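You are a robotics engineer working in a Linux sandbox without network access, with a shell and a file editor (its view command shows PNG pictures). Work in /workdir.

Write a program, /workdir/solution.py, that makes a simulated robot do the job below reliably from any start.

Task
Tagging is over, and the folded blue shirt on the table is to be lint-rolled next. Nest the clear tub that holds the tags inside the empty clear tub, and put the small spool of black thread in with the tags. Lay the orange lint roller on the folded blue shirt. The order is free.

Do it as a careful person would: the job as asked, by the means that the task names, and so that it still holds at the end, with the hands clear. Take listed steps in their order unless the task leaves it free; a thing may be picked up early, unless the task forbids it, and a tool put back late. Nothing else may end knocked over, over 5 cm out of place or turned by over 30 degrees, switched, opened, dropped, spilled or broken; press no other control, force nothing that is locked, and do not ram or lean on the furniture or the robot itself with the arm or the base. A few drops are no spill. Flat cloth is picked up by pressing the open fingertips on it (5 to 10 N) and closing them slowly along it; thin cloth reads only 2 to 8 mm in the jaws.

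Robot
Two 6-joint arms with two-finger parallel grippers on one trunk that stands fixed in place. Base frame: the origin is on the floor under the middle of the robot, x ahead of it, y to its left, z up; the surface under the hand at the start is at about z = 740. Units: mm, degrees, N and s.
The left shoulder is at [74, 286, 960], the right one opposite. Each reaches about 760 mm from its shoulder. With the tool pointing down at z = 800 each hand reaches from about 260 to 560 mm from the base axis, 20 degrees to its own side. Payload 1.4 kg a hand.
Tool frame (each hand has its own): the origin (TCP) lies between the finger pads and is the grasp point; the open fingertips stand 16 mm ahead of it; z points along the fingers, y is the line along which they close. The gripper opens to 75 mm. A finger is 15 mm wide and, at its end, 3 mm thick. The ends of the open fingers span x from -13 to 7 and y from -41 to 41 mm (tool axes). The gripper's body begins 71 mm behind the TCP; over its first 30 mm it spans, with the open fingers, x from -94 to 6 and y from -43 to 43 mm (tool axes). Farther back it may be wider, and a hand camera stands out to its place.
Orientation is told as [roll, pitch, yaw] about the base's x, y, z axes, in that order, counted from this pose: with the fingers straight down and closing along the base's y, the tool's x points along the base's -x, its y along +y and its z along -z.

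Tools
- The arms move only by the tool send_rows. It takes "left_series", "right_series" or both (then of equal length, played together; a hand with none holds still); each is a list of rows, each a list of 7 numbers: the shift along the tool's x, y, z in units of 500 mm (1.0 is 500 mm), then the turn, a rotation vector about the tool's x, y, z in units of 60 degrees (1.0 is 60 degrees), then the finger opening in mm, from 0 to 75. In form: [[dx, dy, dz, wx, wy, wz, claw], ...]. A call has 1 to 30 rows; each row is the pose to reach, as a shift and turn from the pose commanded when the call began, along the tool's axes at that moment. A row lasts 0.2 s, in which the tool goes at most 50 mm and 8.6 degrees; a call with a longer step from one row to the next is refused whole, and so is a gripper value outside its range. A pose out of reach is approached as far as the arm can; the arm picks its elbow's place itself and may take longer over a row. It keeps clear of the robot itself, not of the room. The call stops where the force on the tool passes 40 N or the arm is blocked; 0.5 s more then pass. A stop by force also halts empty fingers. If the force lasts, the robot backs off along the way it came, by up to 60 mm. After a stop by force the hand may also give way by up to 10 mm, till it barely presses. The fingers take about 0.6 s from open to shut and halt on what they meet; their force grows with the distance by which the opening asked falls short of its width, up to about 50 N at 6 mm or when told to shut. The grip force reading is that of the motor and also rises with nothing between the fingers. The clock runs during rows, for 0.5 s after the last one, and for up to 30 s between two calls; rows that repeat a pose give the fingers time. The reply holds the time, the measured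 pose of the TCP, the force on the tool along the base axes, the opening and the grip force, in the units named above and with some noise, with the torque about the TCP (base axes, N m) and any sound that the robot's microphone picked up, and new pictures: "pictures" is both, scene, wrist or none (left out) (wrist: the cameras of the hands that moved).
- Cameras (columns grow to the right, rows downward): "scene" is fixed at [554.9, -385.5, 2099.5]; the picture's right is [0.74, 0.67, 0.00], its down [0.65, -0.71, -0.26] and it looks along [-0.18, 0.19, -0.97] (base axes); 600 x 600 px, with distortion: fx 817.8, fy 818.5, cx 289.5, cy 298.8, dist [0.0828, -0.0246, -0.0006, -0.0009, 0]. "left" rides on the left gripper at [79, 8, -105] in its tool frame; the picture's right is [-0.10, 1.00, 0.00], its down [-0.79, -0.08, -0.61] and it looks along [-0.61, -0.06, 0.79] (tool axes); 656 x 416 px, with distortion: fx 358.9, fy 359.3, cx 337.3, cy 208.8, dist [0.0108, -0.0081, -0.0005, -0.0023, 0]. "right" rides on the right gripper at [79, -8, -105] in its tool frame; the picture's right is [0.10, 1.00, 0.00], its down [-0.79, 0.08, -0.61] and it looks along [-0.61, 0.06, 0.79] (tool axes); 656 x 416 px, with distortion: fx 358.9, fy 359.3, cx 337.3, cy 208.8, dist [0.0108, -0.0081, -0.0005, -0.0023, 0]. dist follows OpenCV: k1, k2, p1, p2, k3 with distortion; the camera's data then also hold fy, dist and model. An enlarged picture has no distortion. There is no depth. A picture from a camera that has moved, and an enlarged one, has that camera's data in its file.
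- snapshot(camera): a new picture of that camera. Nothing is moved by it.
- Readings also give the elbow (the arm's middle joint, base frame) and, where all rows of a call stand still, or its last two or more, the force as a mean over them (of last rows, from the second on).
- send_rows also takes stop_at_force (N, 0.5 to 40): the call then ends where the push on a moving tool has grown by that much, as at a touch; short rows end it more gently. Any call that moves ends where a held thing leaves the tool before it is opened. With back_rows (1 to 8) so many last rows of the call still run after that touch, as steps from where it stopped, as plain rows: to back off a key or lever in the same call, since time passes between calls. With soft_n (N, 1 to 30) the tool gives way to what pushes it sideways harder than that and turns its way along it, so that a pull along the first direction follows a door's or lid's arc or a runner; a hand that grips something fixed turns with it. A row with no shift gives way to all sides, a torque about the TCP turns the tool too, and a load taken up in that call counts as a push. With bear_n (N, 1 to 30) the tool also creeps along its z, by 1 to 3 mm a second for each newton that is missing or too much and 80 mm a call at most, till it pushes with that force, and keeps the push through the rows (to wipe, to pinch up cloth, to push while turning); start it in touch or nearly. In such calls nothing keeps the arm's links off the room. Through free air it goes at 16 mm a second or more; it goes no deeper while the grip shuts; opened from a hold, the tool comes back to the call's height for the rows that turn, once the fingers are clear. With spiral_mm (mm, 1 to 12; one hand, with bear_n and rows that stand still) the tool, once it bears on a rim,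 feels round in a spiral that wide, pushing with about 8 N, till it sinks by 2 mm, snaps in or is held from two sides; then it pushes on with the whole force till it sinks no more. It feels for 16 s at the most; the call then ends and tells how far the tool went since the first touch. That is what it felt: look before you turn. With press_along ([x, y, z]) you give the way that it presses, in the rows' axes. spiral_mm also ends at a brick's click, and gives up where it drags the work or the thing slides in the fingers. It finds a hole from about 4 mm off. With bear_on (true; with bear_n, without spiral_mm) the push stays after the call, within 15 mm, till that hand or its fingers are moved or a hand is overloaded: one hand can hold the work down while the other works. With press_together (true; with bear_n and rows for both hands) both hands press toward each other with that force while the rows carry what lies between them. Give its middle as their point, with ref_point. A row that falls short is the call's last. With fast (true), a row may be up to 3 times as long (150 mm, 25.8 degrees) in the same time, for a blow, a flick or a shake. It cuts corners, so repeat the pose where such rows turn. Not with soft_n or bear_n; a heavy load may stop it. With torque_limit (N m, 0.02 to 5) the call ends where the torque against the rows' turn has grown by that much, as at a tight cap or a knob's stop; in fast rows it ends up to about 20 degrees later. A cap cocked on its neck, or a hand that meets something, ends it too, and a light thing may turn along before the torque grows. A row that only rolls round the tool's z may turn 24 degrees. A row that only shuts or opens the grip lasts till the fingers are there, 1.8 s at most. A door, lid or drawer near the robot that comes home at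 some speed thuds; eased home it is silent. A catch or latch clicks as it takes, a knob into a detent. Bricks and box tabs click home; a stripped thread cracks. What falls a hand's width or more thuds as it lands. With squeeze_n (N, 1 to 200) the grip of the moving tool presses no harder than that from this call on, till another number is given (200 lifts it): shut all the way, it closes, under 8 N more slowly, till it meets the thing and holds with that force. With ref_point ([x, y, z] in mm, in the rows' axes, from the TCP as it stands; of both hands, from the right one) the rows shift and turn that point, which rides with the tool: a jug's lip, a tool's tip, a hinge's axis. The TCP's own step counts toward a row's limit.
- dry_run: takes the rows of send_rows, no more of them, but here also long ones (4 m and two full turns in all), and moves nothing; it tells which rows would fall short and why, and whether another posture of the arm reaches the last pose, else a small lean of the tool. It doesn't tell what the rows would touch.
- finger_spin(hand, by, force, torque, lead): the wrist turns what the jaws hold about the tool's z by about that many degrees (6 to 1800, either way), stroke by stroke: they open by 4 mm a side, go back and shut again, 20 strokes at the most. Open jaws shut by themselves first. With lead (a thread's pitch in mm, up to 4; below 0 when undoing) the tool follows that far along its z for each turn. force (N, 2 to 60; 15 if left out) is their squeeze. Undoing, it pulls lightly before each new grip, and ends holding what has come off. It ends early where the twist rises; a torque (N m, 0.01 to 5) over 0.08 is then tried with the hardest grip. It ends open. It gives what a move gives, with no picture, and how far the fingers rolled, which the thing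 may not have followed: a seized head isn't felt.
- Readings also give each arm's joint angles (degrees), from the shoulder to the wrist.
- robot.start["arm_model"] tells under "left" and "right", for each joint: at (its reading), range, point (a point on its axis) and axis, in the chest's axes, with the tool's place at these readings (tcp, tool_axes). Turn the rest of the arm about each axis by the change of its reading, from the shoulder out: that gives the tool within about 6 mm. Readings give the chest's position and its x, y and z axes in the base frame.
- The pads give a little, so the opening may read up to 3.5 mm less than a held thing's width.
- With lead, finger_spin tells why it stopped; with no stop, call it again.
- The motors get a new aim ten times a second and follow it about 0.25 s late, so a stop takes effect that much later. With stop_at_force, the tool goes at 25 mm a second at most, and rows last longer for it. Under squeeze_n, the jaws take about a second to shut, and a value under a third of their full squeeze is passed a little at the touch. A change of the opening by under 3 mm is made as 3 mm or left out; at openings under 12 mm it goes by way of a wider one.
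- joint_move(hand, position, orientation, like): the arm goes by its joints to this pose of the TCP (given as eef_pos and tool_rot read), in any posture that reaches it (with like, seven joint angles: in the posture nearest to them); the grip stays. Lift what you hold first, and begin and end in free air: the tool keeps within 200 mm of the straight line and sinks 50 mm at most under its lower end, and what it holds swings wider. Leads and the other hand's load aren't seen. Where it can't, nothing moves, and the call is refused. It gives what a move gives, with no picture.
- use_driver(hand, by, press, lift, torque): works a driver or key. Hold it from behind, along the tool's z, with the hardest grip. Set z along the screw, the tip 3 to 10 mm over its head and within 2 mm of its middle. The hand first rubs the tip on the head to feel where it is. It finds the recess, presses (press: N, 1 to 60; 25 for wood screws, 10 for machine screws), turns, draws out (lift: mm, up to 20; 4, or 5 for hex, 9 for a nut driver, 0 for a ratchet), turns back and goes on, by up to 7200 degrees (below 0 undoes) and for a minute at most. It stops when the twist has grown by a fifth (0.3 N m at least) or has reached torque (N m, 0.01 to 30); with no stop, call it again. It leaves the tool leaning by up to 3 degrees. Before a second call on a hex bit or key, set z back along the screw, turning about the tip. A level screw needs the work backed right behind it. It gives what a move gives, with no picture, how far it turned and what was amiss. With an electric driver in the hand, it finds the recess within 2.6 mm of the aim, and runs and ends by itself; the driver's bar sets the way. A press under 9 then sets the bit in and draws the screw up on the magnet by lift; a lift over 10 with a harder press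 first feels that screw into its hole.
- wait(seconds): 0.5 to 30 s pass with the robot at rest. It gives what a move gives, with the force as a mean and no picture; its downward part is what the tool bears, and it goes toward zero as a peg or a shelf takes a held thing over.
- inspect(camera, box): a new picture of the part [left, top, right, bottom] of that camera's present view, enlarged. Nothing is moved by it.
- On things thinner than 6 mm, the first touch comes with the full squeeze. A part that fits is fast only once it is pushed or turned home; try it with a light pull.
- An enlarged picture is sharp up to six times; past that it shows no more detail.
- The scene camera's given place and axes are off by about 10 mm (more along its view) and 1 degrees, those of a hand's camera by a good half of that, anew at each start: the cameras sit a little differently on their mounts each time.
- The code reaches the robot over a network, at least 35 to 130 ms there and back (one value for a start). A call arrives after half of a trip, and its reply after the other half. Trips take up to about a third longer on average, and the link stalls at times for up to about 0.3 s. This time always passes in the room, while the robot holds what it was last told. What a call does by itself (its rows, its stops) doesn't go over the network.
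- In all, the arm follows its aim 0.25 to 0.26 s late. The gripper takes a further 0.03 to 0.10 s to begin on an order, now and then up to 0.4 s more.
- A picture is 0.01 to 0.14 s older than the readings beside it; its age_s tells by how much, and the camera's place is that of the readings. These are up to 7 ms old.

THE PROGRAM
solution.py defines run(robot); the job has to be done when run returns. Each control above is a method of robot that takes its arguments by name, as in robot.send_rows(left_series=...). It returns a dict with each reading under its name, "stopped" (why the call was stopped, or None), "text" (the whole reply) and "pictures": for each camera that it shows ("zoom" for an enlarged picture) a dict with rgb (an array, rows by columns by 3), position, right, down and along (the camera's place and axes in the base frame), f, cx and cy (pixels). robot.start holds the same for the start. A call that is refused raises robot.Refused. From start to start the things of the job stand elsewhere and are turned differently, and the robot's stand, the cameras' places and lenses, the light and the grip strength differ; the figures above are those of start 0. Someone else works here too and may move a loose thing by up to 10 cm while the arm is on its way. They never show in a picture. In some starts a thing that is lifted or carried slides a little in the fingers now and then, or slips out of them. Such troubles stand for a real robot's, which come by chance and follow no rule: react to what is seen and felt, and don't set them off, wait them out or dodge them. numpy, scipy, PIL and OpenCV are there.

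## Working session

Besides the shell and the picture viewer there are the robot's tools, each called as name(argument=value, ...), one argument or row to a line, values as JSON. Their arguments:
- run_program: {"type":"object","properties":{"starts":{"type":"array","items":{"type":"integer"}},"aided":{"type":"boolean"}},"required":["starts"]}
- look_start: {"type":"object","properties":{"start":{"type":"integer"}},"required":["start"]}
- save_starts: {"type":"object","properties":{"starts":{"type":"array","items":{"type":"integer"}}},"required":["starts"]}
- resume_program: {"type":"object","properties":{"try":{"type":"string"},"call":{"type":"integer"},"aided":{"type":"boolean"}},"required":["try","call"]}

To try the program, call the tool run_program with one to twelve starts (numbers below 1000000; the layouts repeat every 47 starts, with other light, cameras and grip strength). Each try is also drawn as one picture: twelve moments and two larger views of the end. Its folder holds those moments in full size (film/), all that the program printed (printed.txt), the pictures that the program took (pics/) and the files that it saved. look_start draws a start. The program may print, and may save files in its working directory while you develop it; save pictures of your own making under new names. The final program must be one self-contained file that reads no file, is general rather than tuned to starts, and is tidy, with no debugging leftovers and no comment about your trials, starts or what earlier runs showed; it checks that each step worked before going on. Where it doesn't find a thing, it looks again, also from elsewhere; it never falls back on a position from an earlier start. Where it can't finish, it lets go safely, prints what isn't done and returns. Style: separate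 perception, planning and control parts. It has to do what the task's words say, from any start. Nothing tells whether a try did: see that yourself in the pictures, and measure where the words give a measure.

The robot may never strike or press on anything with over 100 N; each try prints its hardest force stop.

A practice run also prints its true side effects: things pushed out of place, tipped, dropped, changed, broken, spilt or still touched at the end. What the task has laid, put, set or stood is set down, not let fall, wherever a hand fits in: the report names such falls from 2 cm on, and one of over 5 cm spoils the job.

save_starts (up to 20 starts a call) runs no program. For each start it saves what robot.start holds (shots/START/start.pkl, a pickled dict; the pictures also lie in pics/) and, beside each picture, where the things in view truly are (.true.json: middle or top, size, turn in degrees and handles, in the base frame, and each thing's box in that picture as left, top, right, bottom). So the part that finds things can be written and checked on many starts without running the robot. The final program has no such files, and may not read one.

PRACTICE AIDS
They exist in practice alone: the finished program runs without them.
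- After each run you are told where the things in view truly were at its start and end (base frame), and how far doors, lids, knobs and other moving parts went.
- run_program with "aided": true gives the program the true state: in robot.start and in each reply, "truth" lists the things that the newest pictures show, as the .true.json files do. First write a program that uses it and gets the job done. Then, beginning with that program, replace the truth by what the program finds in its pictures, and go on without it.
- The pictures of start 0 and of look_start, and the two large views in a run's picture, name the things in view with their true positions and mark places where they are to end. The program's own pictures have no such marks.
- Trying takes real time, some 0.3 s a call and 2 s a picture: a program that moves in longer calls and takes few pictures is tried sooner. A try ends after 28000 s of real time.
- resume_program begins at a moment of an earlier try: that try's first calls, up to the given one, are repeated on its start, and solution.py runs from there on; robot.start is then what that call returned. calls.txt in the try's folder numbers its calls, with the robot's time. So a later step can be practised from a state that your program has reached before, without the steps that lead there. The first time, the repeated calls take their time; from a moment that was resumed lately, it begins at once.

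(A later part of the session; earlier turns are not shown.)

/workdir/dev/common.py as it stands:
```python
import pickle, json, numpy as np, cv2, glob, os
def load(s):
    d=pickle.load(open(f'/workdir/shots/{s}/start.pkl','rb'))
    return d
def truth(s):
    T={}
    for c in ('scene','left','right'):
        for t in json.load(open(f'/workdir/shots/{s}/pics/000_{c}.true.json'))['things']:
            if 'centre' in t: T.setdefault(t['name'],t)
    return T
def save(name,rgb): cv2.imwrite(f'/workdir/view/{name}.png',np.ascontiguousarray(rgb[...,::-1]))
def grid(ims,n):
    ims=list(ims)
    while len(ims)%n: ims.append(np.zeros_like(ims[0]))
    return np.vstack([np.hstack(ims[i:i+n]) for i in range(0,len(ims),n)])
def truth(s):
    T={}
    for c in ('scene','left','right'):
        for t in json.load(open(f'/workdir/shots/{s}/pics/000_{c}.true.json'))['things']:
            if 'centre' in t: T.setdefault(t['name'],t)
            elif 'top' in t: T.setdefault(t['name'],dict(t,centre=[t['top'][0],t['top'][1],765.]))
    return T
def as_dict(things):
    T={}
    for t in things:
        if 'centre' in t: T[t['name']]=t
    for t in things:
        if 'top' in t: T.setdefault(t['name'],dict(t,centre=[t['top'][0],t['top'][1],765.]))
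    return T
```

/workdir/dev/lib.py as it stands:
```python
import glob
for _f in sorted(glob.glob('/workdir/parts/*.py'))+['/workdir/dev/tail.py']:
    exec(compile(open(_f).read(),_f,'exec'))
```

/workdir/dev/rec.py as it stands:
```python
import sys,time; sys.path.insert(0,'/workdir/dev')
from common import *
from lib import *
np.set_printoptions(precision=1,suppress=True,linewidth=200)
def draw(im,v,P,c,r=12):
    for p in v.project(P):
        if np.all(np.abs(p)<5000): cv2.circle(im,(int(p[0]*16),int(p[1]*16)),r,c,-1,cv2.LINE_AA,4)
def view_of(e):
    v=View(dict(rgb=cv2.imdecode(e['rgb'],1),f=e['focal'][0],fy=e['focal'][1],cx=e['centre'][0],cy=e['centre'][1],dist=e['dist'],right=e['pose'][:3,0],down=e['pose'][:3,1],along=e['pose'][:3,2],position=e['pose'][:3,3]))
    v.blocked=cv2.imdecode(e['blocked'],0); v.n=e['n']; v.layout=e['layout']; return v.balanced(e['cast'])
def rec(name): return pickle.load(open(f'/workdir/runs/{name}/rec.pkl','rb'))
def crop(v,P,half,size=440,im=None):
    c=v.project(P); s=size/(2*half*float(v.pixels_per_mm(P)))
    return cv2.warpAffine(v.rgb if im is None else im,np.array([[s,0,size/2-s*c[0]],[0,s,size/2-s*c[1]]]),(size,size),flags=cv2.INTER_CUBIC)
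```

run_program(
  starts=[1,2,3,4],
)

```text
start 1: the program ran to its end; ended at 276 s after 232 calls; force stops 0; side effects: none; picture: runs/009_start1/film.png
truly, at the start (base frame, mm): tag tub middle [500.0, -40.0, 765.0], turned -90.0 degrees; lower plastic tub top [545.0, 269.0, 742.0], turned 27.0 degrees; thread spool middle [356.0, -68.0, 761.0], turned 2.0 degrees; tag tub top [500.0, -40.0, 742.0], turned -90.0 degrees; lint roller middle [625.0, -213.0, 763.0], turned -86.0 degrees; folded blue shirt middle [503.0, -431.0, 742.0], its own corners [[610.0, -387.0, 741.0], [618.0, -439.0, 741.0], [584.0, -343.0, 742.0], [608.0, -488.0, 743.0]], 30% lying open; length of tag string middle [440.0, -45.0, 744.0]; shirt button middle [450.0, -439.0, 744.0], turned -81.0 degrees; strung black hang tag middle [477.0, -40.0, 747.0], turned -5.0 degrees; bare black tag card middle [488.0, -52.0, 743.0], turned -90.0 degrees; bare black tag card middle [494.0, -52.0, 745.0], turned -90.0 degrees; tag string middle [455.0, -11.0, 746.0]; bare black tag card middle [517.0, -52.0, 746.0], turned -91.0 degrees; tag string middle [537.0, -72.0, 748.0]; strung brown hang tag middle [511.0, -40.0, 747.0], turned 175.0 degrees; shirt button middle [547.0, -424.0, 746.0], turned -81.0 degrees
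truly, at the end (base frame, mm): tag tub middle [511.0, -79.0, 765.0], turned -79.0 degrees; lower plastic tub top [545.0, 269.0, 742.0], turned 27.0 degrees; thread spool middle [505.0, -83.0, 769.0], turned 5.0 degrees; tag tub top [511.0, -79.0, 742.0], turned -79.0 degrees; lint roller middle [517.0, -429.0, 766.0], turned -101.0 degrees; folded blue shirt middle [503.0, -431.0, 742.0], its own corners [[610.0, -386.0, 741.0], [618.0, -439.0, 741.0], [584.0, -343.0, 742.0], [608.0, -487.0, 743.0]], 30% lying open; shirt button middle [451.0, -440.0, 744.0], turned -81.0 degrees
truly, parts that move: sticky roll turns from 0 (shut) to 360 (open) degrees: -6 at the start, -74.2 to -6 on the way, -74.2 at the end
Trouble: the arm has no way on with the tag tub.
Trouble: the tag tub isn't seen where it was.
Trouble: the arm has no way on with the tag tub.
Trouble: the arm has no way on with the tag tub.
Trouble: the arm has no way on with the tag tub.
Trouble: the arm has no way on with the tag tub.
Not done, or not seen to be done: nest the tag tub in the empty tub.
real 834 s, cpu 104 s

start 2: the program ran to its end; ended at 648 s after 583 calls; force stops 0; side effects: none; picture: runs/009_start2/film.png
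truly, at the start (base frame, mm): tag tub middle [409.0, 348.0, 765.0], turned -48.0 degrees; lower plastic tub top [289.0, 561.0, 742.0], turned -25.0 degrees; thread spool middle [359.0, 202.0, 761.0], turned 1.0 degrees; tag tub top [409.0, 348.0, 742.0], turned -48.0 degrees; lint roller middle [538.0, 254.0, 763.0], turned -36.0 degrees; folded blue shirt middle [660.0, 51.0, 742.0], its own corners [[705.0, 158.0, 741.0], [748.0, 127.0, 741.0], [656.0, 171.0, 742.0], [775.0, 85.0, 743.0]], 30% lying open; tag string middle [356.0, 340.0, 746.0]; length of tag string middle [367.0, 303.0, 744.0]; strung black hang tag middle [392.0, 333.0, 747.0], turned 37.0 degrees; bare black tag card middle [407.0, 331.0, 743.0], turned -48.0 degrees; bare black tag card middle [412.0, 335.0, 745.0], turned -48.0 degrees; strung brown hang tag middle [417.0, 355.0, 747.0], turned -143.0 degrees; bare black tag card middle [429.0, 351.0, 746.0], turned -50.0 degrees; bare black tag card middle [430.0, 352.0, 745.0], turned -46.0 degrees; hank of tag string middle [444.0, 391.0, 753.0]; tag string middle [458.0, 349.0, 748.0]
truly, at the end (base frame, mm): tag tub middle [285.0, 562.0, 781.0], turned -26.0 degrees; lower plastic tub top [285.0, 561.0, 742.0], turned -25.0 degrees; thread spool middle [289.0, 568.0, 785.0], turned 18.0 degrees; tag tub top [285.0, 562.0, 758.0], turned -26.0 degrees; lint roller middle [643.0, 61.0, 767.0], turned -69.0 degrees; folded blue shirt middle [662.0, 53.0, 742.0], its own corners [[707.0, 159.0, 741.0], [751.0, 127.0, 741.0], [661.0, 173.0, 742.0], [777.0, 83.0, 743.0]], 29% lying open; tag string middle [240.0, 534.0, 762.0]; strung black hang tag middle [275.0, 542.0, 763.0], turned 60.0 degrees; length of tag string middle [264.0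, 503.0, 760.0]; strung brown hang tag middle [290.0, 573.0, 763.0], turned -121.0 degrees; bare black tag card middle [294.0, 551.0, 761.0], turned -25.0 degrees; lower plastic tub middle [285.0, 561.0, 765.0], turned -25.0 degrees; bare black tag card middle [291.0, 545.0, 759.0], turned -25.0 degrees; hank of tag string middle [302.0, 613.0, 769.0]; bare black tag card middle [304.0, 572.0, 762.0], turned -27.0 degrees; tag string middle [328.0, 583.0, 764.0]
truly, parts that move: sticky roll turns from 0 (shut) to 360 (open) degrees: -5.9 at the start, -113.9 to -5.9 on the way, -93.9 at the end; kitchen scale tare button slides from 0 (shut) to 2 (open) mm: -0 at the start, -0 to -0 on the way, -0 at the end
Trouble: the right arm finds no way to its next pose.
Trouble: the right arm finds no way to its next pose.
Trouble: the right arm finds no way to its next pose.
Trouble: the right arm finds no way to its next pose.
Trouble: the right arm finds no way to its next pose.
Trouble: the right arm finds no way to its next pose.
Trouble: the right arm finds no way to its next pose.
Trouble: the right arm finds no way to its next pose.
Trouble: the right arm finds no way to its next pose.
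Trouble: the right arm finds no way to its next pose.
Trouble: the right arm finds no way to its next pose.
Trouble: the right arm finds no way to its next pose.
Trouble: the right arm finds no way to its next pose.
Trouble: the roller isn't seen where it was.
Trouble: the right arm finds no way to its next pose.
Trouble: the right arm finds no way to its next pose.
Trouble: the right arm finds no way to its next pose.
Trouble: the right arm finds no way to its next pose.
Trouble: the right arm finds no way to its next pose.
Trouble: the right arm finds no way to its next pose.
Trouble: the empty tub isn't seen where it was.
Trouble: the right arm finds no way to its next pose.
Trouble: the right arm finds no way to its next pose.
Trouble: the right arm finds no way to its next pose.
Trouble: the right arm finds no way to its next pose.
Trouble: the right arm finds no way to its next pose.
Trouble: the right arm finds no way to its next pose.
Trouble: the right arm finds no way to its next pose.
Trouble: the right arm finds no way to its next pose.
Trouble: the right arm finds no way to its next pose.
Trouble: the right arm finds no way to its next pose.
Trouble: the right arm finds no way to its next pose.
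Trouble: the right arm finds no way to its next pose.
Trouble: the roller isn't seen where it was.
Trouble: the right arm finds no way to its next pose.
Trouble: the right arm finds no way to its next pose.
Trouble: the right arm finds no way to its next pose.
Trouble: the right arm finds no way to its next pose.
Trouble: the right arm finds no way to its next pose.
Trouble: the right arm finds no way to its next pose.
Trouble: the right arm finds no way to its next pose.
Trouble: the right arm finds no way to its next pose.
Trouble: the right arm finds no way to its next pose.
Trouble: the right arm finds no way to its next pose.
Trouble: the right arm finds no way to its next pose.
Trouble: the right arm finds no way to its next pose.
The job is done.
real 1648 s, cpu 296 s

start 3: the program ran to its end; ended at 300 s after 221 calls; force stops 0; side effects: none; picture: runs/009_start3/film.png
truly, at the start (base frame, mm): tag tub middle [360.0, 197.0, 765.0], turned -143.0 degrees; lower plastic tub top [171.0, 471.0, 742.0], turned -168.0 degrees; thread spool middle [467.0, 74.0, 761.0], turned -31.0 degrees; tag tub top [360.0, 197.0, 742.0], turned -143.0 degrees; lint roller middle [487.0, 467.0, 763.0], turned -140.0 degrees; folded blue shirt middle [660.0, 51.0, 742.0], its own corners [[705.0, 158.0, 741.0], [748.0, 127.0, 741.0], [656.0, 171.0, 742.0], [775.0, 85.0, 743.0]], 30% lying open; lower plastic tub middle [171.0, 471.0, 765.0], turned -168.0 degrees; length of tag string middle [320.0, 242.0, 744.0]; tag string middle [357.0, 250.0, 746.0]; strung black hang tag middle [347.0, 215.0, 747.0], turned -58.0 degrees; bare black tag card middle [344.0, 200.0, 743.0], turned -143.0 degrees; bare black tag card middle [348.0, 195.0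, 745.0], turned -143.0 degrees; strung brown hang tag middle [367.0, 188.0, 747.0], turned 122.0 degrees; bare black tag card middle [361.0, 177.0, 746.0], turned -144.0 degrees; sticky roll middle [542.0, 401.0, 763.0], turned to -5.7 degrees (shut 0.0, open 360.0); tag string middle [357.0, 148.0, 748.0]
truly, at the end (base frame, mm): tag tub middle [205.0, 482.0, 801.0], turned -163.0 degrees; lower plastic tub top [188.0, 476.0, 742.0], turned -165.0 degrees; thread spool middle [163.0, 499.0, 786.0], turned -38.0 degrees; tag tub top [216.0, 485.0, 781.0], turned -163.0 degrees; lint roller middle [658.0, 60.0, 766.0], turned 171.0 degrees; folded blue shirt middle [661.0, 51.0, 742.0], its own corners [[704.0, 158.0, 741.0], [748.0, 127.0, 741.0], [656.0, 171.0, 742.0], [775.0, 85.0, 743.0]], 30% lying open; tag string middle [218.0, 543.0, 797.0]; length of tag string middle [189.0, 549.0, 779.0]; strung black hang tag middle [204.0, 517.0, 784.0], turned -77.0 degrees; strung brown hang tag middle [213.0, 487.0, 786.0], turned 102.0 degrees; bare black tag card middle [197.0, 503.0, 774.0], turned -166.0 degrees; bare black tag card middle [196.0, 499.0, 775.0], turned -166.0 degrees; bare black tag card middle [202.0, 477.0, 776.0], turned -167.0 degrees; bare black tag card middle [202.0, 474.0, 774.0], turned -164.0 degrees; bare black tag card middle [204.0, 474.0, 773.0], turned -166.0 degrees; hank of tag string middle [222.0, 445.0, 790.0]
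truly, parts that move: sticky roll turns from 0 (shut) to 360 (open) degrees: -5.7 at the start, -44.7 to -5.7 on the way, -44.6 at the end; kitchen scale tare button slides from 0 (shut) to 2 (open) mm: -0 at the start, -0 to -0 on the way, -0 at the end
Trouble: the empty tub isn't seen where it was.
Trouble: the arm has no way on with the tag tub.
Trouble: the left arm stopped: out of reach.
Trouble: the tag tub isn't seen where it was.
Not done, or not seen to be done: put the spool in with the tags.
Not done, or not seen to be done: nest the tag tub in the empty tub.
real 1196 s, cpu 123 s

start 4: the program ran to its end; ended at 135 s after 103 calls; force stops 0; side effects: none; picture: runs/009_start4/film.png
truly, at the start (base frame, mm): tag tub middle [301.0, -57.0, 765.0], turned 89.0 degrees; lower plastic tub top [397.0, 180.0, 742.0], turned -43.0 degrees; thread spool middle [288.0, -136.0, 761.0], turned -38.0 degrees; tag tub top [301.0, -57.0, 742.0], turned 89.0 degrees; lint roller middle [619.0, -17.0, 763.0], turned 152.0 degrees; folded blue shirt middle [403.0, -431.0, 742.0], its own corners [[510.0, -387.0, 741.0], [518.0, -439.0, 741.0], [484.0, -343.0, 742.0], [508.0, -488.0, 743.0]], 30% lying open; tag string middle [265.0, -25.0, 748.0]; bare black tag card middle [285.0, -45.0, 746.0], turned 88.0 degrees; bare black tag card middle [283.0, -45.0, 745.0], turned 91.0 degrees; hank of tag string middle [246.0, -65.0, 753.0]; strung brown hang tag middle [290.0, -57.0, 747.0], turned -6.0 degrees; bare black tag card middle [314.0, -46.0, 743.0], turned 89.0 degrees; strung black hang tag middle [324.0, -58.0, 747.0], turned 174.0 degrees; length of tag string middle [362.0, -53.0, 744.0]; tag string middle [345.0, -86.0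, 746.0]; lower plastic tub middle [397.0, 180.0, 765.0], turned -43.0 degrees
truly, at the end (base frame, mm): tag tub middle [396.0, 182.0, 781.0], turned 137.0 degrees; lower plastic tub top [397.0, 180.0, 742.0], turned -43.0 degrees; thread spool middle [385.0, 186.0, 785.0], turned 37.0 degrees; tag tub top [396.0, 182.0, 758.0], turned 137.0 degrees; lint roller middle [408.0, -414.0, 766.0], turned 115.0 degrees; folded blue shirt middle [403.0, -431.0, 742.0], its own corners [[510.0, -387.0, 741.0], [519.0, -439.0, 741.0], [484.0, -343.0, 742.0], [508.0, -488.0, 743.0]], 30% lying open; sticky roll middle [330.0, -450.0, 767.0], turned to 2.2 degrees (shut 0.0, open 360.0); shirt button middle [351.0, -441.0, 744.0], turned -80.0 degrees; shirt button middle [447.0, -425.0, 746.0], turned -81.0 degrees
truly, parts that move: sticky roll turns from 0 (shut) to 360 (open) degrees: -5.9 at the start, -5.9 to 3.2 on the way, 2.2 at the end
The job is done.
real 434 s, cpu 53 s
```

```bash
cd /workdir
grep -vE "  move|^@[0-9]+ (spool|roller|tubs) " runs/009_start1/log.txt | cut -c1-210 | head -70
```

```text
@11 look left 0.86 [-2.4 -1.8 0.6] 2.70 1
@11 look right 0.76 [2.0 -0.6 5.6] 1.75 1
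@11 layout {empty tub: [541.7 268.7 739.2], tag tub: [496.5 -40.9 739.1], spool: [351.7 -69.1 760.2], roller: [707.5 -207.5 739.3], shirt: ([509.7 -437.3] True)} (False False False)
@11 plan spool right False 0.04 28.0 tilt 0.00 [357.6 -77.1 767.3] [500.0 -45.5 769.3] (838.0 839.0 839.0)
@14 look right 0.87 [1.0 -3.9 -2.8] 0.77 1
@14 confirm spool [-0.1 -0.3 0.0] 0.19 0.92 1.00
@16 look right 0.78 [0.8 -1.3 -0.3] 0.10 1
@16 confirm spool [0.2 -0.1 0.0] 0.13 0.78 1.00
@20 gap 24.3 (1.30 0.90 0.60)
@21 gap 24.3 (0.10 -1.30 -2.00)
@22 look right 0.71 [-1.3 0.8 0.1] 0.30 1
@23 gap 24.3 (-10.8 -6.8 -0.90)
@23 lookout [30.0 -30.0 0.0]
@26 look right 0.90 [0.4 0.4 -1.7] 0.06 1
@26 confirm tag tub [-0.5 0.5 0.0] 0.00 0.94 0.69
@27 gap 24.3 (8.8 4.5 -0.40)
@30 down [-1.4 0.9 -3.5] 24.3 (-0.30 -0.30 1.40)
@43 layout {empty tub: [537.9 270.6 739.5], tag tub: [492.4 -39.0 738.2], spool: [491.4 -41.1 767.5], roller: [703.2 -205.7 736.4], shirt: ([509.7 -437.3] True)} (True False False)
@43 plan tag tub left False 6.5 5.5 tilt 34.3 [411.3 -41.5 796.9] [542.5 264.5 756.0] (867.0 867.0 868.0 868.0 868.0 868.0 868.0)
@46 look left 0.86 [2.8 7.5 -2.5] 1.14 2
@46 confirm tag tub [0.0 0.5 0.0] 0.00 0.95 0.60
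@48 look left 0.85 [0.7 0.6 0.0] 0.29 3
@48 confirm tag tub [-2.0 -0.5 0.0] 0.50 0.83 0.54
@52 gap 4.6 (-1.60 2.70 0.70)
@53 gap 4.6 (-0.60 0.80 -3.4)
@54 look left 0.73 [-0.1 1.2 -1.1] 0.25 3
@54 held [-15.3 0.6 7.9] [-2.3 6.1 -0.2] 0.67 0.42
@55 gap 4.6 (-4.2 5.2 -1.60)
@59 down [0.2 -2.3 2.0] 4.6 (-1.80 1.00 1.90)
@72 layout {empty tub: [537.3 268.4 735.3], tag tub: [492.7 -52.6 736.5], spool: [490.1 -53.9 765.8], roller: [701.9 -208.1 735.1], shirt: ([509.7 -437.3] True)} (True False False)
@72 plan tag tub left False 6.5 5.5 tilt 34.3 [412.7 -56.1 796.9] [542.5 264.5 756.0] (867.0 867.0 868.0 868.0 868.0 868.0 868.0)
@75 look left 0.84 [-2.3 -1.6 0.9] 0.47 4
@75 confirm tag tub [-0.5 0.0 0.0] 0.50 0.91 0.56
@77 look left 0.85 [1.5 0.2 0.2] 0.13 5
@77 confirm tag tub [-1.0 0.1 0.0] 0.50 0.80 0.56
@89 layout {empty tub: [536.7 268.6 734.8], tag tub: [492.4 -52.5 736.3], spool: [489.8 -53.7 765.6], roller: [701.7 -207.8 734.9], shirt: ([509.7 -437.3] True)} (True False False)
@89 plan tag tub left False 6.5 5.5 tilt 34.3 [412.7 -56.1 796.9] [542.5 264.5 756.0] (867.0 867.0 868.0 868.0 868.0 868.0 868.0)
@92 look left 0.86 [-0.2 0.8 -0.5] 0.23 5
@92 confirm tag tub [0.5 -0.0 0.0] 0.00 0.94 0.56
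@94 look left 0.86 [1.5 -0.0 0.3] 0.35 5
@94 confirm tag tub [-0.5 0.0 0.0] 0.50 0.87 0.56
@98 gap 4.6 (-0.70 1.00 1.20)
@99 gap 4.6 (-0.50 -0.10 -2.50)
@100 look left 0.74 [-2.1 -1.7 -1.7] 0.45 5
@100 held [-13.5 0.2 9.5] [-1.3 5.9 -0.1] 0.60 0.41
@101 gap 4.6 (-4.7 4.8 -0.40)
@104 down [1.0 -2.9 2.2] 4.6 (0.50 0.60 2.30)
@117 layout {empty tub: [536.1 268.6 734.5], tag tub: [495.5 -61.5 736.1], spool: [493.2 -61.6 765.5], roller: [701.6 -207.6 734.8], shirt: ([509.7 -437.3] True)} (True False False)
@117 plan roller right False 0.66 26.0 tilt 24.0 [618.3 -217.5 767.4] [593.4 -452.1 744.0] (799.0 800.0 800.0 800.0 800.0)
@120 look right 0.87 [-2.5 -1.2 -0.3] 0.49 1
@120 confirm roller [0.1 1.0 0.0] 0.05 0.82 1.00
@120 handle 0.30
@122 look right 0.79 [-0.3 1.7 -0.2] 0.24 1
@122 confirm roller [-0.6 0.2 0.0] 0.03 0.48 1.00
@122 handle 0.29
@126 gap 25.1 (-2.90 -0.20 0.90)
@127 gap 25.1 (0.50 -0.10 -3.9)
@128 look right 0.79 [-0.4 -2.2 -2.1] 0.29 1
@129 gap 25.1 (3.9 -1.30 -1.70)
@132 down [0.4 -0.3 -2.6] 25.1 (-0.60 0.40 1.60)
@145 layout {empty tub: [536.4 269.5 733.5], tag tub: [496.4 -60.7 735.6], spool: [494.2 -60.7 765.0], roller: [594.4 -447.2 736.7], shirt: ([509.7 -437.3] True)} (True False True)
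@145 plan tag tub left False 6.4 5.5 tilt 34.3 [416.3 -69.8 796.9] [542.5 264.5 756.0] (867.0 867.0 868.0 868.0 868.0 868.0 868.0)
@148 look left 0.82 [-0.6 0.9 1.0] 0.58 5
@148 confirm tag tub [0.0 0.0 0.0] 0.00 0.94 0.56
@150 look left 0.78 [2.0 0.2 0.1] 0.27 5
@150 confirm tag tub [0.0 0.5 0.0] 0.50 0.92 0.58
@154 gap 4.6 (-1.50 2.50 0.90)
@155 gap 4.6 (1.60 -2.10 -2.40)
@156 look left 0.74 [-1.8 -0.7 -1.6] 0.25 5
@156 held [-15.9 -0.1 8.5] [-1.8 6.1 0.5] 0.66 0.41
```

View /workdir/runs/009_start1/film.png

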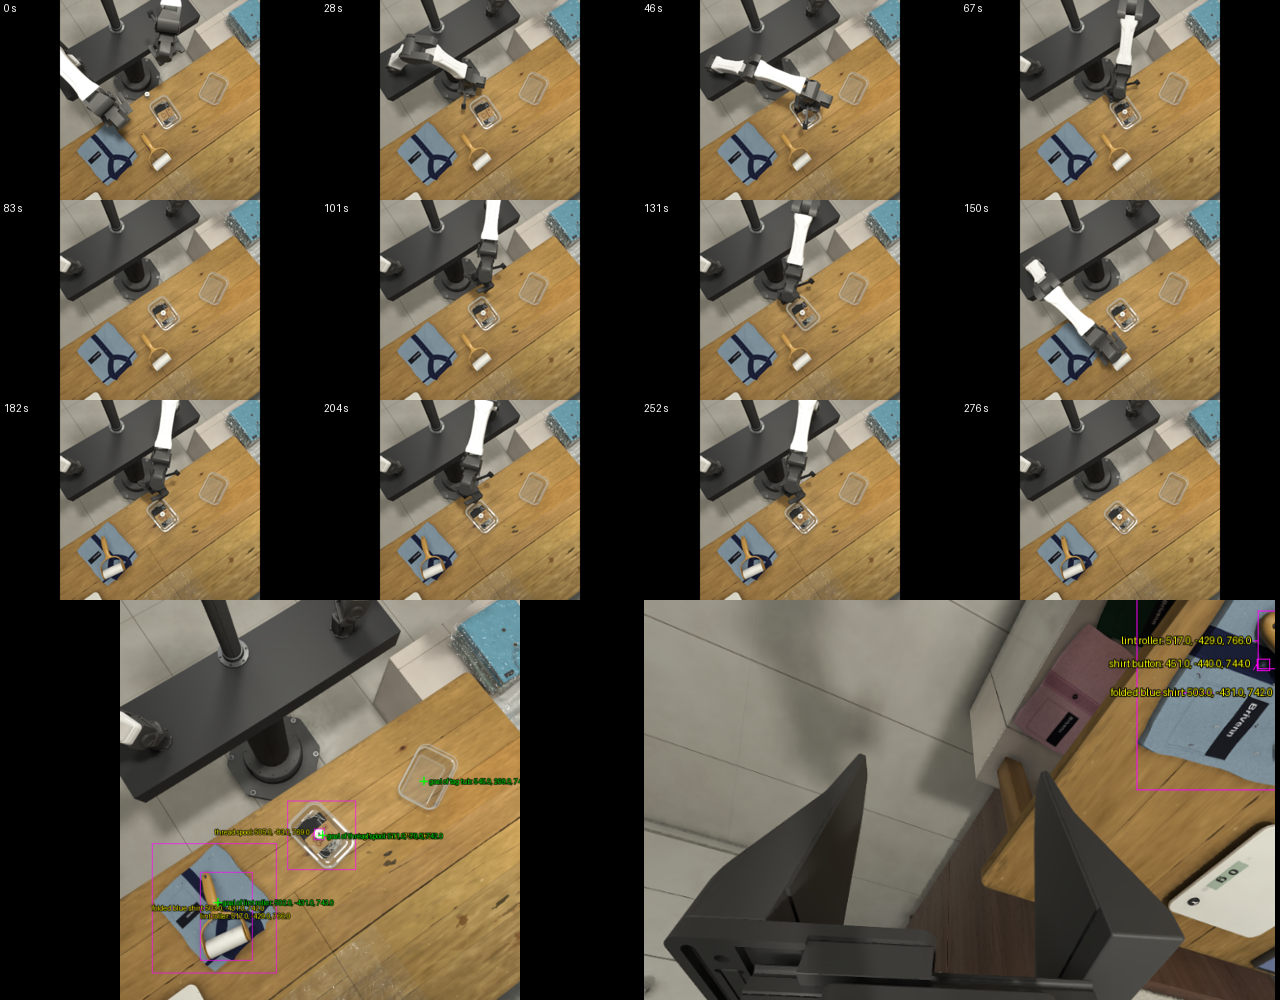

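```bash
cd /workdir && grep -vE "  move|^@[0-9]+ (spool|roller) " runs/009_start3/log.txt | cut -c1-260 | head -90; cat > dev/t25.py <<'E'
from rec import *
import sys
ims=[]
for a in sys.argv[1:]:
    name,ns=a.split(':'); ns=[int(x) for x in ns.split(',')]
    st,calls,LOG=rec(name)
    for e in LOG:
        if e['n'] in ns and e['kind']=='look': ims.append(cv2.putText(view_of(e).rgb.copy(),'%s %d'%(name,e['n']),(5,15),0,.5,(255,255,0)))
save('a',grid(ims,2))
E
cd dev; python3 t25.py 009_start1:48,54,77,100
```

```text
@11 tubs (((empty tub) [173.0 469.5] 0.93 0.81) ((tag tub) [357.5 191.0] 0.94 0.65) ((empty tub tag tub) [357.5 192.0] 0.89 0.65))
@11 look left 0.73 [-1.1 -6.1 4.4] 1.56 1
@11 look right 0.00 [0.0 0.0 0.0] 0.00 1
@13 look right 0.00 [0.0 0.0 0.0] 0.00 1
@15 look right 0.46 [73.2 -45.5 -39.8] 3.1 2
@16 layout {tag tub: [332.0 197.3 741.1], empty tub: [160.3 483.9 740.7], spool: [430.2 66.9 762.5], roller: [525.6 389.5 740.3], shirt: ([658.0 42.0] True)} (False False False)
@16 plan spool left False 0.00 28.0 tilt 0.00 [458.5 65.2 767.3] [357.5 191.0 769.3] (838.0 839.0 839.0)
@19 look left 0.89 [-32.6 -17.3 -6.3] 0.85 2
@19 confirm spool [0.5 -0.3 0.0] 0.18 0.74 1.00
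@21 look left 0.80 [-0.7 0.6 -0.6] 0.04 3
@21 confirm spool [-0.2 0.2 0.0] 0.29 0.82 1.00
@25 gap 26.8 (9.3 -3.9 1.30)
@26 gap 26.8 (3.9 -1.40 -1.50)
@27 look left 0.85 [1.0 1.4 -1.0] 0.21 3
@28 gap 26.8 (7.1 -2.90 -0.50)
@28 lookout [-30.0 -30.0 0.0]
@31 look left 0.87 [2.5 0.5 1.6] 0.20 3
@31 confirm tag tub [0.3 0.4 0.0] 0.00 0.96 0.52
@32 gap 26.8 (-1.30 -0.30 1.30)
@34 down [-0.7 -0.1 -4.6] 26.8 (0.60 0.50 0.90)
@47 tubs (((empty tub) [173.0 469.5] 0.94 0.81) ((tag tub) [357.5 191.0] 0.94 0.65) ((empty tub tag tub) [357.5 192.0] 0.89 0.65))
@47 layout {tag tub: [342.2 175.0 739.5], empty tub: [174.2 463.7 738.1], spool: [343.7 173.5 768.8], roller: [538.3 364.7 737.1], shirt: ([658.0 42.0] True)} (True False False)
@47 plan tag tub left False 1.69 5.5 tilt 13.0 [410.6 222.7 796.8] [173.0 469.5 756.0] (866.0 867.0 868.0 868.0 868.0 868.0)
@50 look left 0.79 [2.2 -1.7 -0.7] 0.50 4
@50 confirm tag tub [0.7 0.1 0.0] 0.00 0.96 0.33
@52 look left 0.76 [-0.0 0.2 0.3] 0.12 5
@52 confirm tag tub [-0.3 -0.4 0.0] 0.50 0.95 0.35
@58 gap 4.6 (-0.90 0.70 0.00)
@59 gap 4.6 (0.50 -0.70 -1.70)
@60 look left 0.69 [-0.1 0.6 -0.3] 0.15 5
@60 held [-6.1 -3.4 -12.3] [-6.7 2.3 0.6] 0.15 0.45
@61 gap 4.8 (8.2 -0.20 0.10)
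@61 lookout [0.0 0.0 0.0]
@62 look left 0.75 [4.2 -1.9 -1.4] 1.07 5
@62 held [-1.4 -2.3 -3.7] [-8.8 2.1 1.8] 0.62 0.41
@62 confirm empty tub [13.6 -3.3 0.0] 5.5 0.00 0.00
@62 tubs ()
@63 gap 4.4 (-4.8 1.80 -0.90)
@65 down [-0.9 0.6 -1.5] 4.6 (0.00 0.00 1.10)
@78 tubs (((empty tub) [173.0 469.5] 0.93 0.81) ((tag tub) [355.5 193.5] 0.93 0.65) ((empty tub tag tub) [355.5 194.5] 0.89 0.65))
@78 layout {empty tub: [170.9 461.3 739.7], tag tub: [337.0 175.2 740.4], spool: [299.1 173.3 770.2], roller: [534.9 362.3 736.0], shirt: ([658.0 42.0] True)} (True False False)
@78 plan tag tub left False 1.70 5.5 tilt 13.0 [408.9 224.8 796.8] [173.0 469.5 756.0] (866.0 867.0 868.0 868.0 868.0 868.0)
@81 look left 0.81 [0.7 0.4 -0.8] 0.41 5
@81 confirm tag tub [0.7 0.1 0.0] 0.00 0.96 0.33
@83 look left 0.77 [-0.2 -0.1 0.9] 0.35 5
@83 confirm tag tub [0.0 0.0 0.0] 0.00 0.95 0.35
@87 gap 4.4 (-4.0 0.70 0.90)
@88 gap 4.4 (-1.30 0.90 -2.70)
@89 look left 0.69 [-0.6 -0.1 -0.7] 0.09 5
@89 held [7.2 1.3 -6.1] [-5.8 -1.3 -3.6] 0.14 0.45
@90 gap 4.8 (8.6 -1.10 1.00)
@90 lookout [0.0 0.0 0.0]
@91 look left 0.74 [2.5 -1.5 0.0] 0.68 5
@91 held [1.4 -2.4 -5.1] [-7.5 1.5 2.1] 0.52 0.42
@91 confirm empty tub [-16.5 -10.9 0.0] 5.5 0.00 0.00
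@91 tubs ()
@92 gap 4.6 (-3.8 -3.3 -0.90)
@94 down [1.2 1.1 0.4] 4.6 (-0.50 0.10 1.90)
@107 tubs (((tag tub) [313.0 550.0] 0.95 0.96) ((empty tub tag tub) [313.5 549.5] 0.88 0.96) ((empty tub) [173.0 469.5] 0.93 0.81))
@107 layout {tag tub: [314.3 532.9 737.1], empty tub: [169.9 460.8 740.0], spool: [273.0 542.3 766.9], roller: [533.9 361.7 735.4], shirt: ([658.0 42.0] True)} (True False False)
@107 plan tag tub left False 1.28 5.5 tilt 20.5 [367.5 579.1 797.5] [173.0 469.5 756.0] (868.0 870.0 870.0)
@110 look left 0.63 [0.3 -4.8 -3.3] 0.41 5
@110 confirm tag tub [0.2 -0.7 0.0] 0.50 0.95 0.50
@112 look left 0.47 [-17.8 8.6 -21.5] 9.3 5
@112 confirm tag tub [-2.6 9.9 0.0] 2.50 0.25 0.60
@112 tubs ()
@114 ool_rot: [-0.4, 0.1, -69.9]
right_ft_force: [0.4, -0.9, -0.6]
right_ft_torque: [-0.04, 0.04, 0.01]
right_finger_gap: 75.0
right_grip_force: 0.0
right_joint angles: [-69.7, 13.3, 0.0, 87.8, 79.0, 90.4, 0.2]
right_elbow: [87.9, -376.0, 1217.0]
left joints allow a turn about the tool's z of: [0.0, -30.0]
chest position: [0.0, 0.1, 960.0]
chest axes: [[1.0, 0.0, 0.0], [0.0, 1.0, 0.0], [0.0, 0.0, 1.0]]
@124 tubs (((tag tub) [313.0 550.0] 0.95 0.96) ((empty tub tag tub) [313.5 549.5] 0.88 0.96) ((empty tub) [173.0 469.5] 0.93 0.81))
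@124 layout {tag tub: [320.8 530.8 736.2], empty tub: [175.7 460.1 740.3], spool: [279.9 540.5 766.4], roller: [538.7 357.3 732.3], shirt: ([658.0 42.0] True)} (True False False)
@124 plan roller left False 2.50 26.0 tilt 34.9 [481.5 468.6 775.7] [643.2 -31.7 744.0] (840.0 808.0 808.0 808.0 808.0 808.0 808.0)
@127 look left 0.82 [-3.7 -2.2 -1.8] 1.10 5
@127 confirm roller [-0.5 -1.0 0.0] 0.86 0.92 0.84
@127 handle 0.24
@129 look left 0.81 [-1.2 0.7 0.8] 0.21 5
@129 confirm roller [-0.9 -1.1 0.0] 0.21 0.60 0.92
@129 handle 0.21
@135 gap 26.6 (0.60 -0.70 0.20)
@136 gap 26.6 (0.00 -1.20 -3.6)
@137 look left 0.83 [0.1 -1.2 -1.4] 0.29 5
@138 gap 26.6 (-8.8 4.2 -1.10)
@141 down [-0.4 1.5 -0.1] 26.6 (-5.8 3.0 2.90)
```

View /workdir/view/a.png

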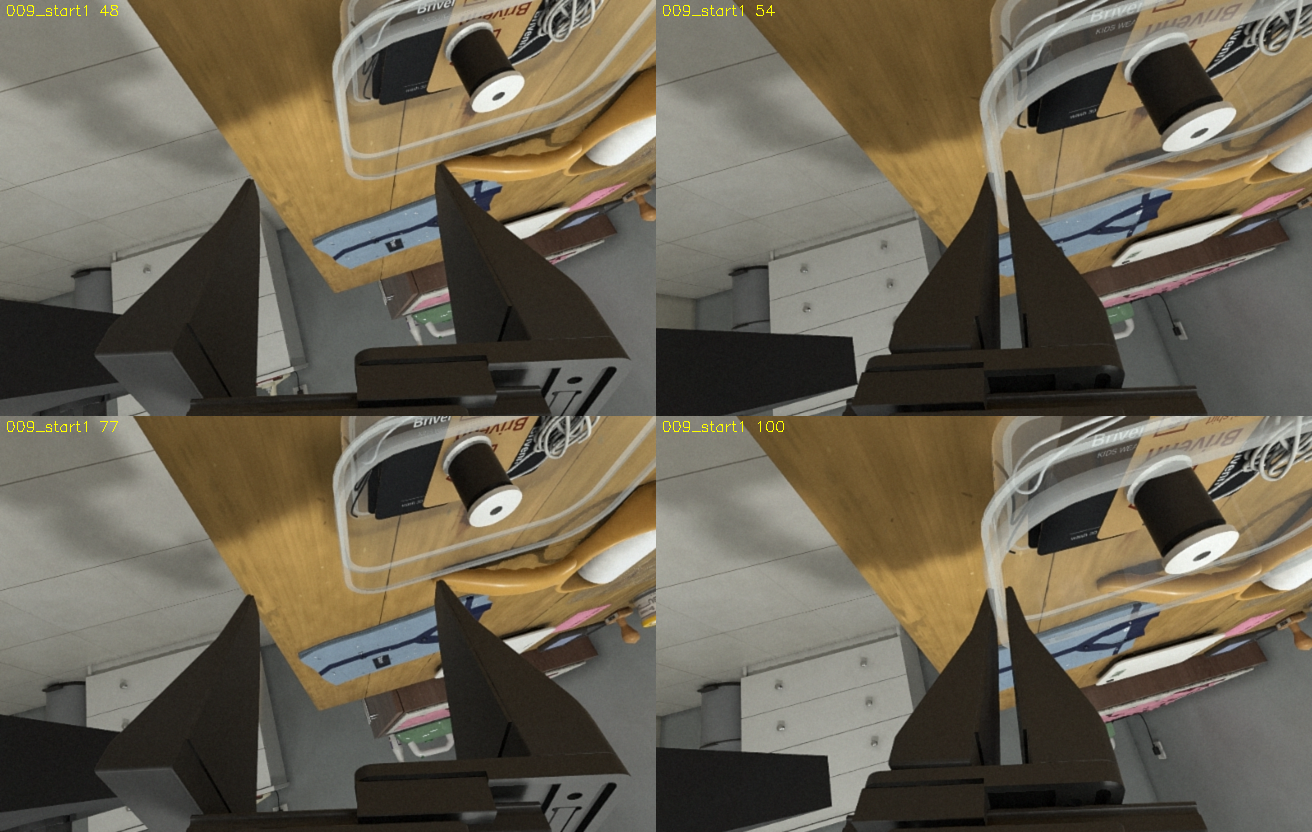

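```bash
cd /workdir && grep -vE "  move|^@[0-9]+ (spool|roller) " runs/009_start3/log.txt | cut -c1-260 | sed -n '91,135p'; grep -n "@114" -B3 runs/009_start3/log.txt | cut -c1-200; python3 - <<'E'
import pickle
st,calls,LOG=pickle.load(open('/workdir/runs/009_start3/rec.pkl','rb'))
t=calls[113][2]['text']; print(t[:900])
st,calls,LOG=pickle.load(open('/workdir/runs/009_start2/rec.pkl','rb'))
print(st['text'][:1500])
E
grep refused runs/009_start2/log.txt | head -4 | cut -c1-400; cd dev; python3 t25.py 009_start3:52,60,62,91,110,112
```

```text
@154 tubs (((tag tub) [313.0 550.0] 0.95 0.96) ((empty tub tag tub) [313.5 549.5] 0.88 0.96) ((empty tub) [173.0 469.5] 0.93 0.81))
@154 layout {tag tub: [320.3 532.9 735.3], empty tub: [175.4 461.6 738.7], spool: [279.2 542.3 765.4], roller: [607.2 -74.6 732.3], shirt: ([658.2 41.9] True)} (True False True)
@154 plan tag tub left False 1.44 5.5 tilt 20.5 [367.4 579.2 797.3] [173.0 469.5 756.0] (867.0 869.0 869.0)
@157 look left 0.68 [4.8 -0.2 2.5] 0.24 5
@157 confirm tag tub [0.2 0.4 0.0] 0.00 0.95 0.50
@159 look left 0.58 [-0.1 0.8 -0.7] 0.25 5
@159 confirm tag tub [0.7 0.2 0.0] 0.50 0.94 0.46
@164 gap 5.2 (0.50 0.80 0.60)
@165 gap 5.2 (-0.40 -1.20 -2.00)
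@166 look left 0.45 [1.2 3.1 3.9] 2.12 5
@166 held [-2.2 -2.5 -4.1] [-3.2 2.0 0.5] 0.71 0.45
@167 gap 5.6 (7.3 2.70 3.6)
@167 lookout [0.0 0.0 0.0]
@168 look left 0.68 [0.2 -3.6 -0.9] 1.82 5
@168 held [0.5 -0.2 0.7] [-2.9 1.2 -0.5] 0.76 0.45
@168 confirm empty tub [-16.0 -8.5 0.0] 5.5 0.00 0.00
@168 tubs ()
@169 gap 5.6 (6.6 0.60 6.3)
@173 down [31.3 22.2 20.3] 11.0 (6.4 -3.7 14.4)
@186 tubs ()
@195 tubs (((empty tub) [641.0 -259.0] 0.77 0.29))
@197 look right None [0.0 0.0 0.0] 0.00 2
@197 tubs ()
@199 look right 0.36 [0.0 0.0 0.0] 0.00 3
@199 tubs ()
@201 look right None [0.0 0.0 0.0] 0.00 3
@201 tubs ()
@203 look right 0.35 [0.0 0.0 0.0] 0.00 4
@203 tubs ()
@205 look right None [0.0 0.0 0.0] 0.00 5
@205 tubs ()
@207 look right None [0.0 0.0 0.0] 0.00 5
@207 tubs ()
@210 look left 0.69 [-1.4 1.6 1.5] 0.57 5
@210 tubs (((empty tub) [354.0 37.1] 0.75 0.27))
@212 look left 0.71 [0.8 0.5 0.1] 0.24 5
@212 tubs ()
@214 look left 0.80 [-0.3 3.8 2.2] 0.34 5
@214 tubs ()
@216 look left 0.89 [1.6 -0.8 1.5] 0.14 5
@216 tubs ()
@218 look left 0.70 [-1.5 -1.0 1.8] 0.74 5
@218 tubs ()
@220 look left 0.70 [1.0 -0.2 0.2] 0.12 5
@220 tubs ()
83-@112 look left 0.47 [-17.8 8.6 -21.5] 9.3 5
84-@112 confirm tag tub [-2.6 9.9 0.0] 2.50 0.25 0.60
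85-@112 tubs ()
86:@114 ool_rot: [-0.4, 0.1, -69.9]
time: 162.8
left_eef_pos: [385.5, 574.6, 901.3]
left_tool_rot: [12.4, -16.5, 115.2]
left_ft_force: [-2.4, -0.8, -1.7]
left_ft_torque: [0.02, -0.05, -0.03]
left_finger_gap: 74.8
left_grip_force: 0.1
left_joint angles: [-38.5, 48.9, 0.0, 52.8, 87.1, 108.6, 80.0]
left_elbow: [231.1, 436.1, 1133.1]
left hand out of reach, approached as far as the arm can: row 1 (row 1: joint 4 at its end (1 is at the shoulder); short by 21.0 mm and 1.0 degrees)
right_eef_pos: [159.2, -570.8, 988.5]
right_tool_rot: [-0.4, 0.1, -69.9]
right_ft_force: [0.4, -0.9, -0.6]
right_ft_torque: [-0.04, 0.04, 0.01]
right_finger_gap: 75.0
right_grip_force: 0.0
right_joint angles: [-69.7, 13.3, 0.0, 87.8, 79.0, 90.4, 0.2]
right_elbow: [87.9, -376.0, 1217.0]
left joints allow a turn about the tool's z of: [0.0, -30.0]
chest position: [0.0, 0.1, 960.0]
chest axes: [[1.0, 0.0, 0.0], [0.0, 1.0, 0.0], [0.0, 0.0, 1.0]]
time: 0.0
left_eef_pos: [249.5, 302.6, 1004.8]
left_tool_rot: [-0.5, 0.1, -0.5]
left_ft_force: [0.0, 0.2, 0.3]
left_ft_torque: [-0.01, -0.02, 0.0]
left_finger_gap: 75.0
left_grip_force: 0.1
left_joint angles: [-0.9, -8.1, 0.0, 106.5, 81.7, 89.5, -1.4]
left_elbow: [43.1, 300.3, 1220.8]
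right_eef_pos: [271.4, 34.4, 982.7]
right_tool_rot: [0.1, -0.4, 0.3]
right_ft_force: [0.6, 0.9, 0.0]
right_ft_torque: [-0.02, -0.01, -0.02]
right_finger_gap: 75.0
right_grip_force: 0.0
right_joint angles: [52.7, 35.1, 0.0, 57.8, 86.8, 90.3, 52.5]
right_elbow: [164.1, -162.8, 1176.0]
chest position: [0.0, -0.1, 960.3]
chest axes: [[1.0, 0.0, 0.0], [0.0, 1.0, 0.0], [0.0, 0.0, 1.0]]
@26 refused [369.5 -33.6 948.4] it found no way there; nothing moved
@27 refused [369.5 -33.6 948.4] it found no way there; nothing moved
@29 refused [416.2 -528.3 942.5] it found no way there; nothing moved
@30 refused [416.2 -528.3 942.5] it found no way there; nothing moved
```

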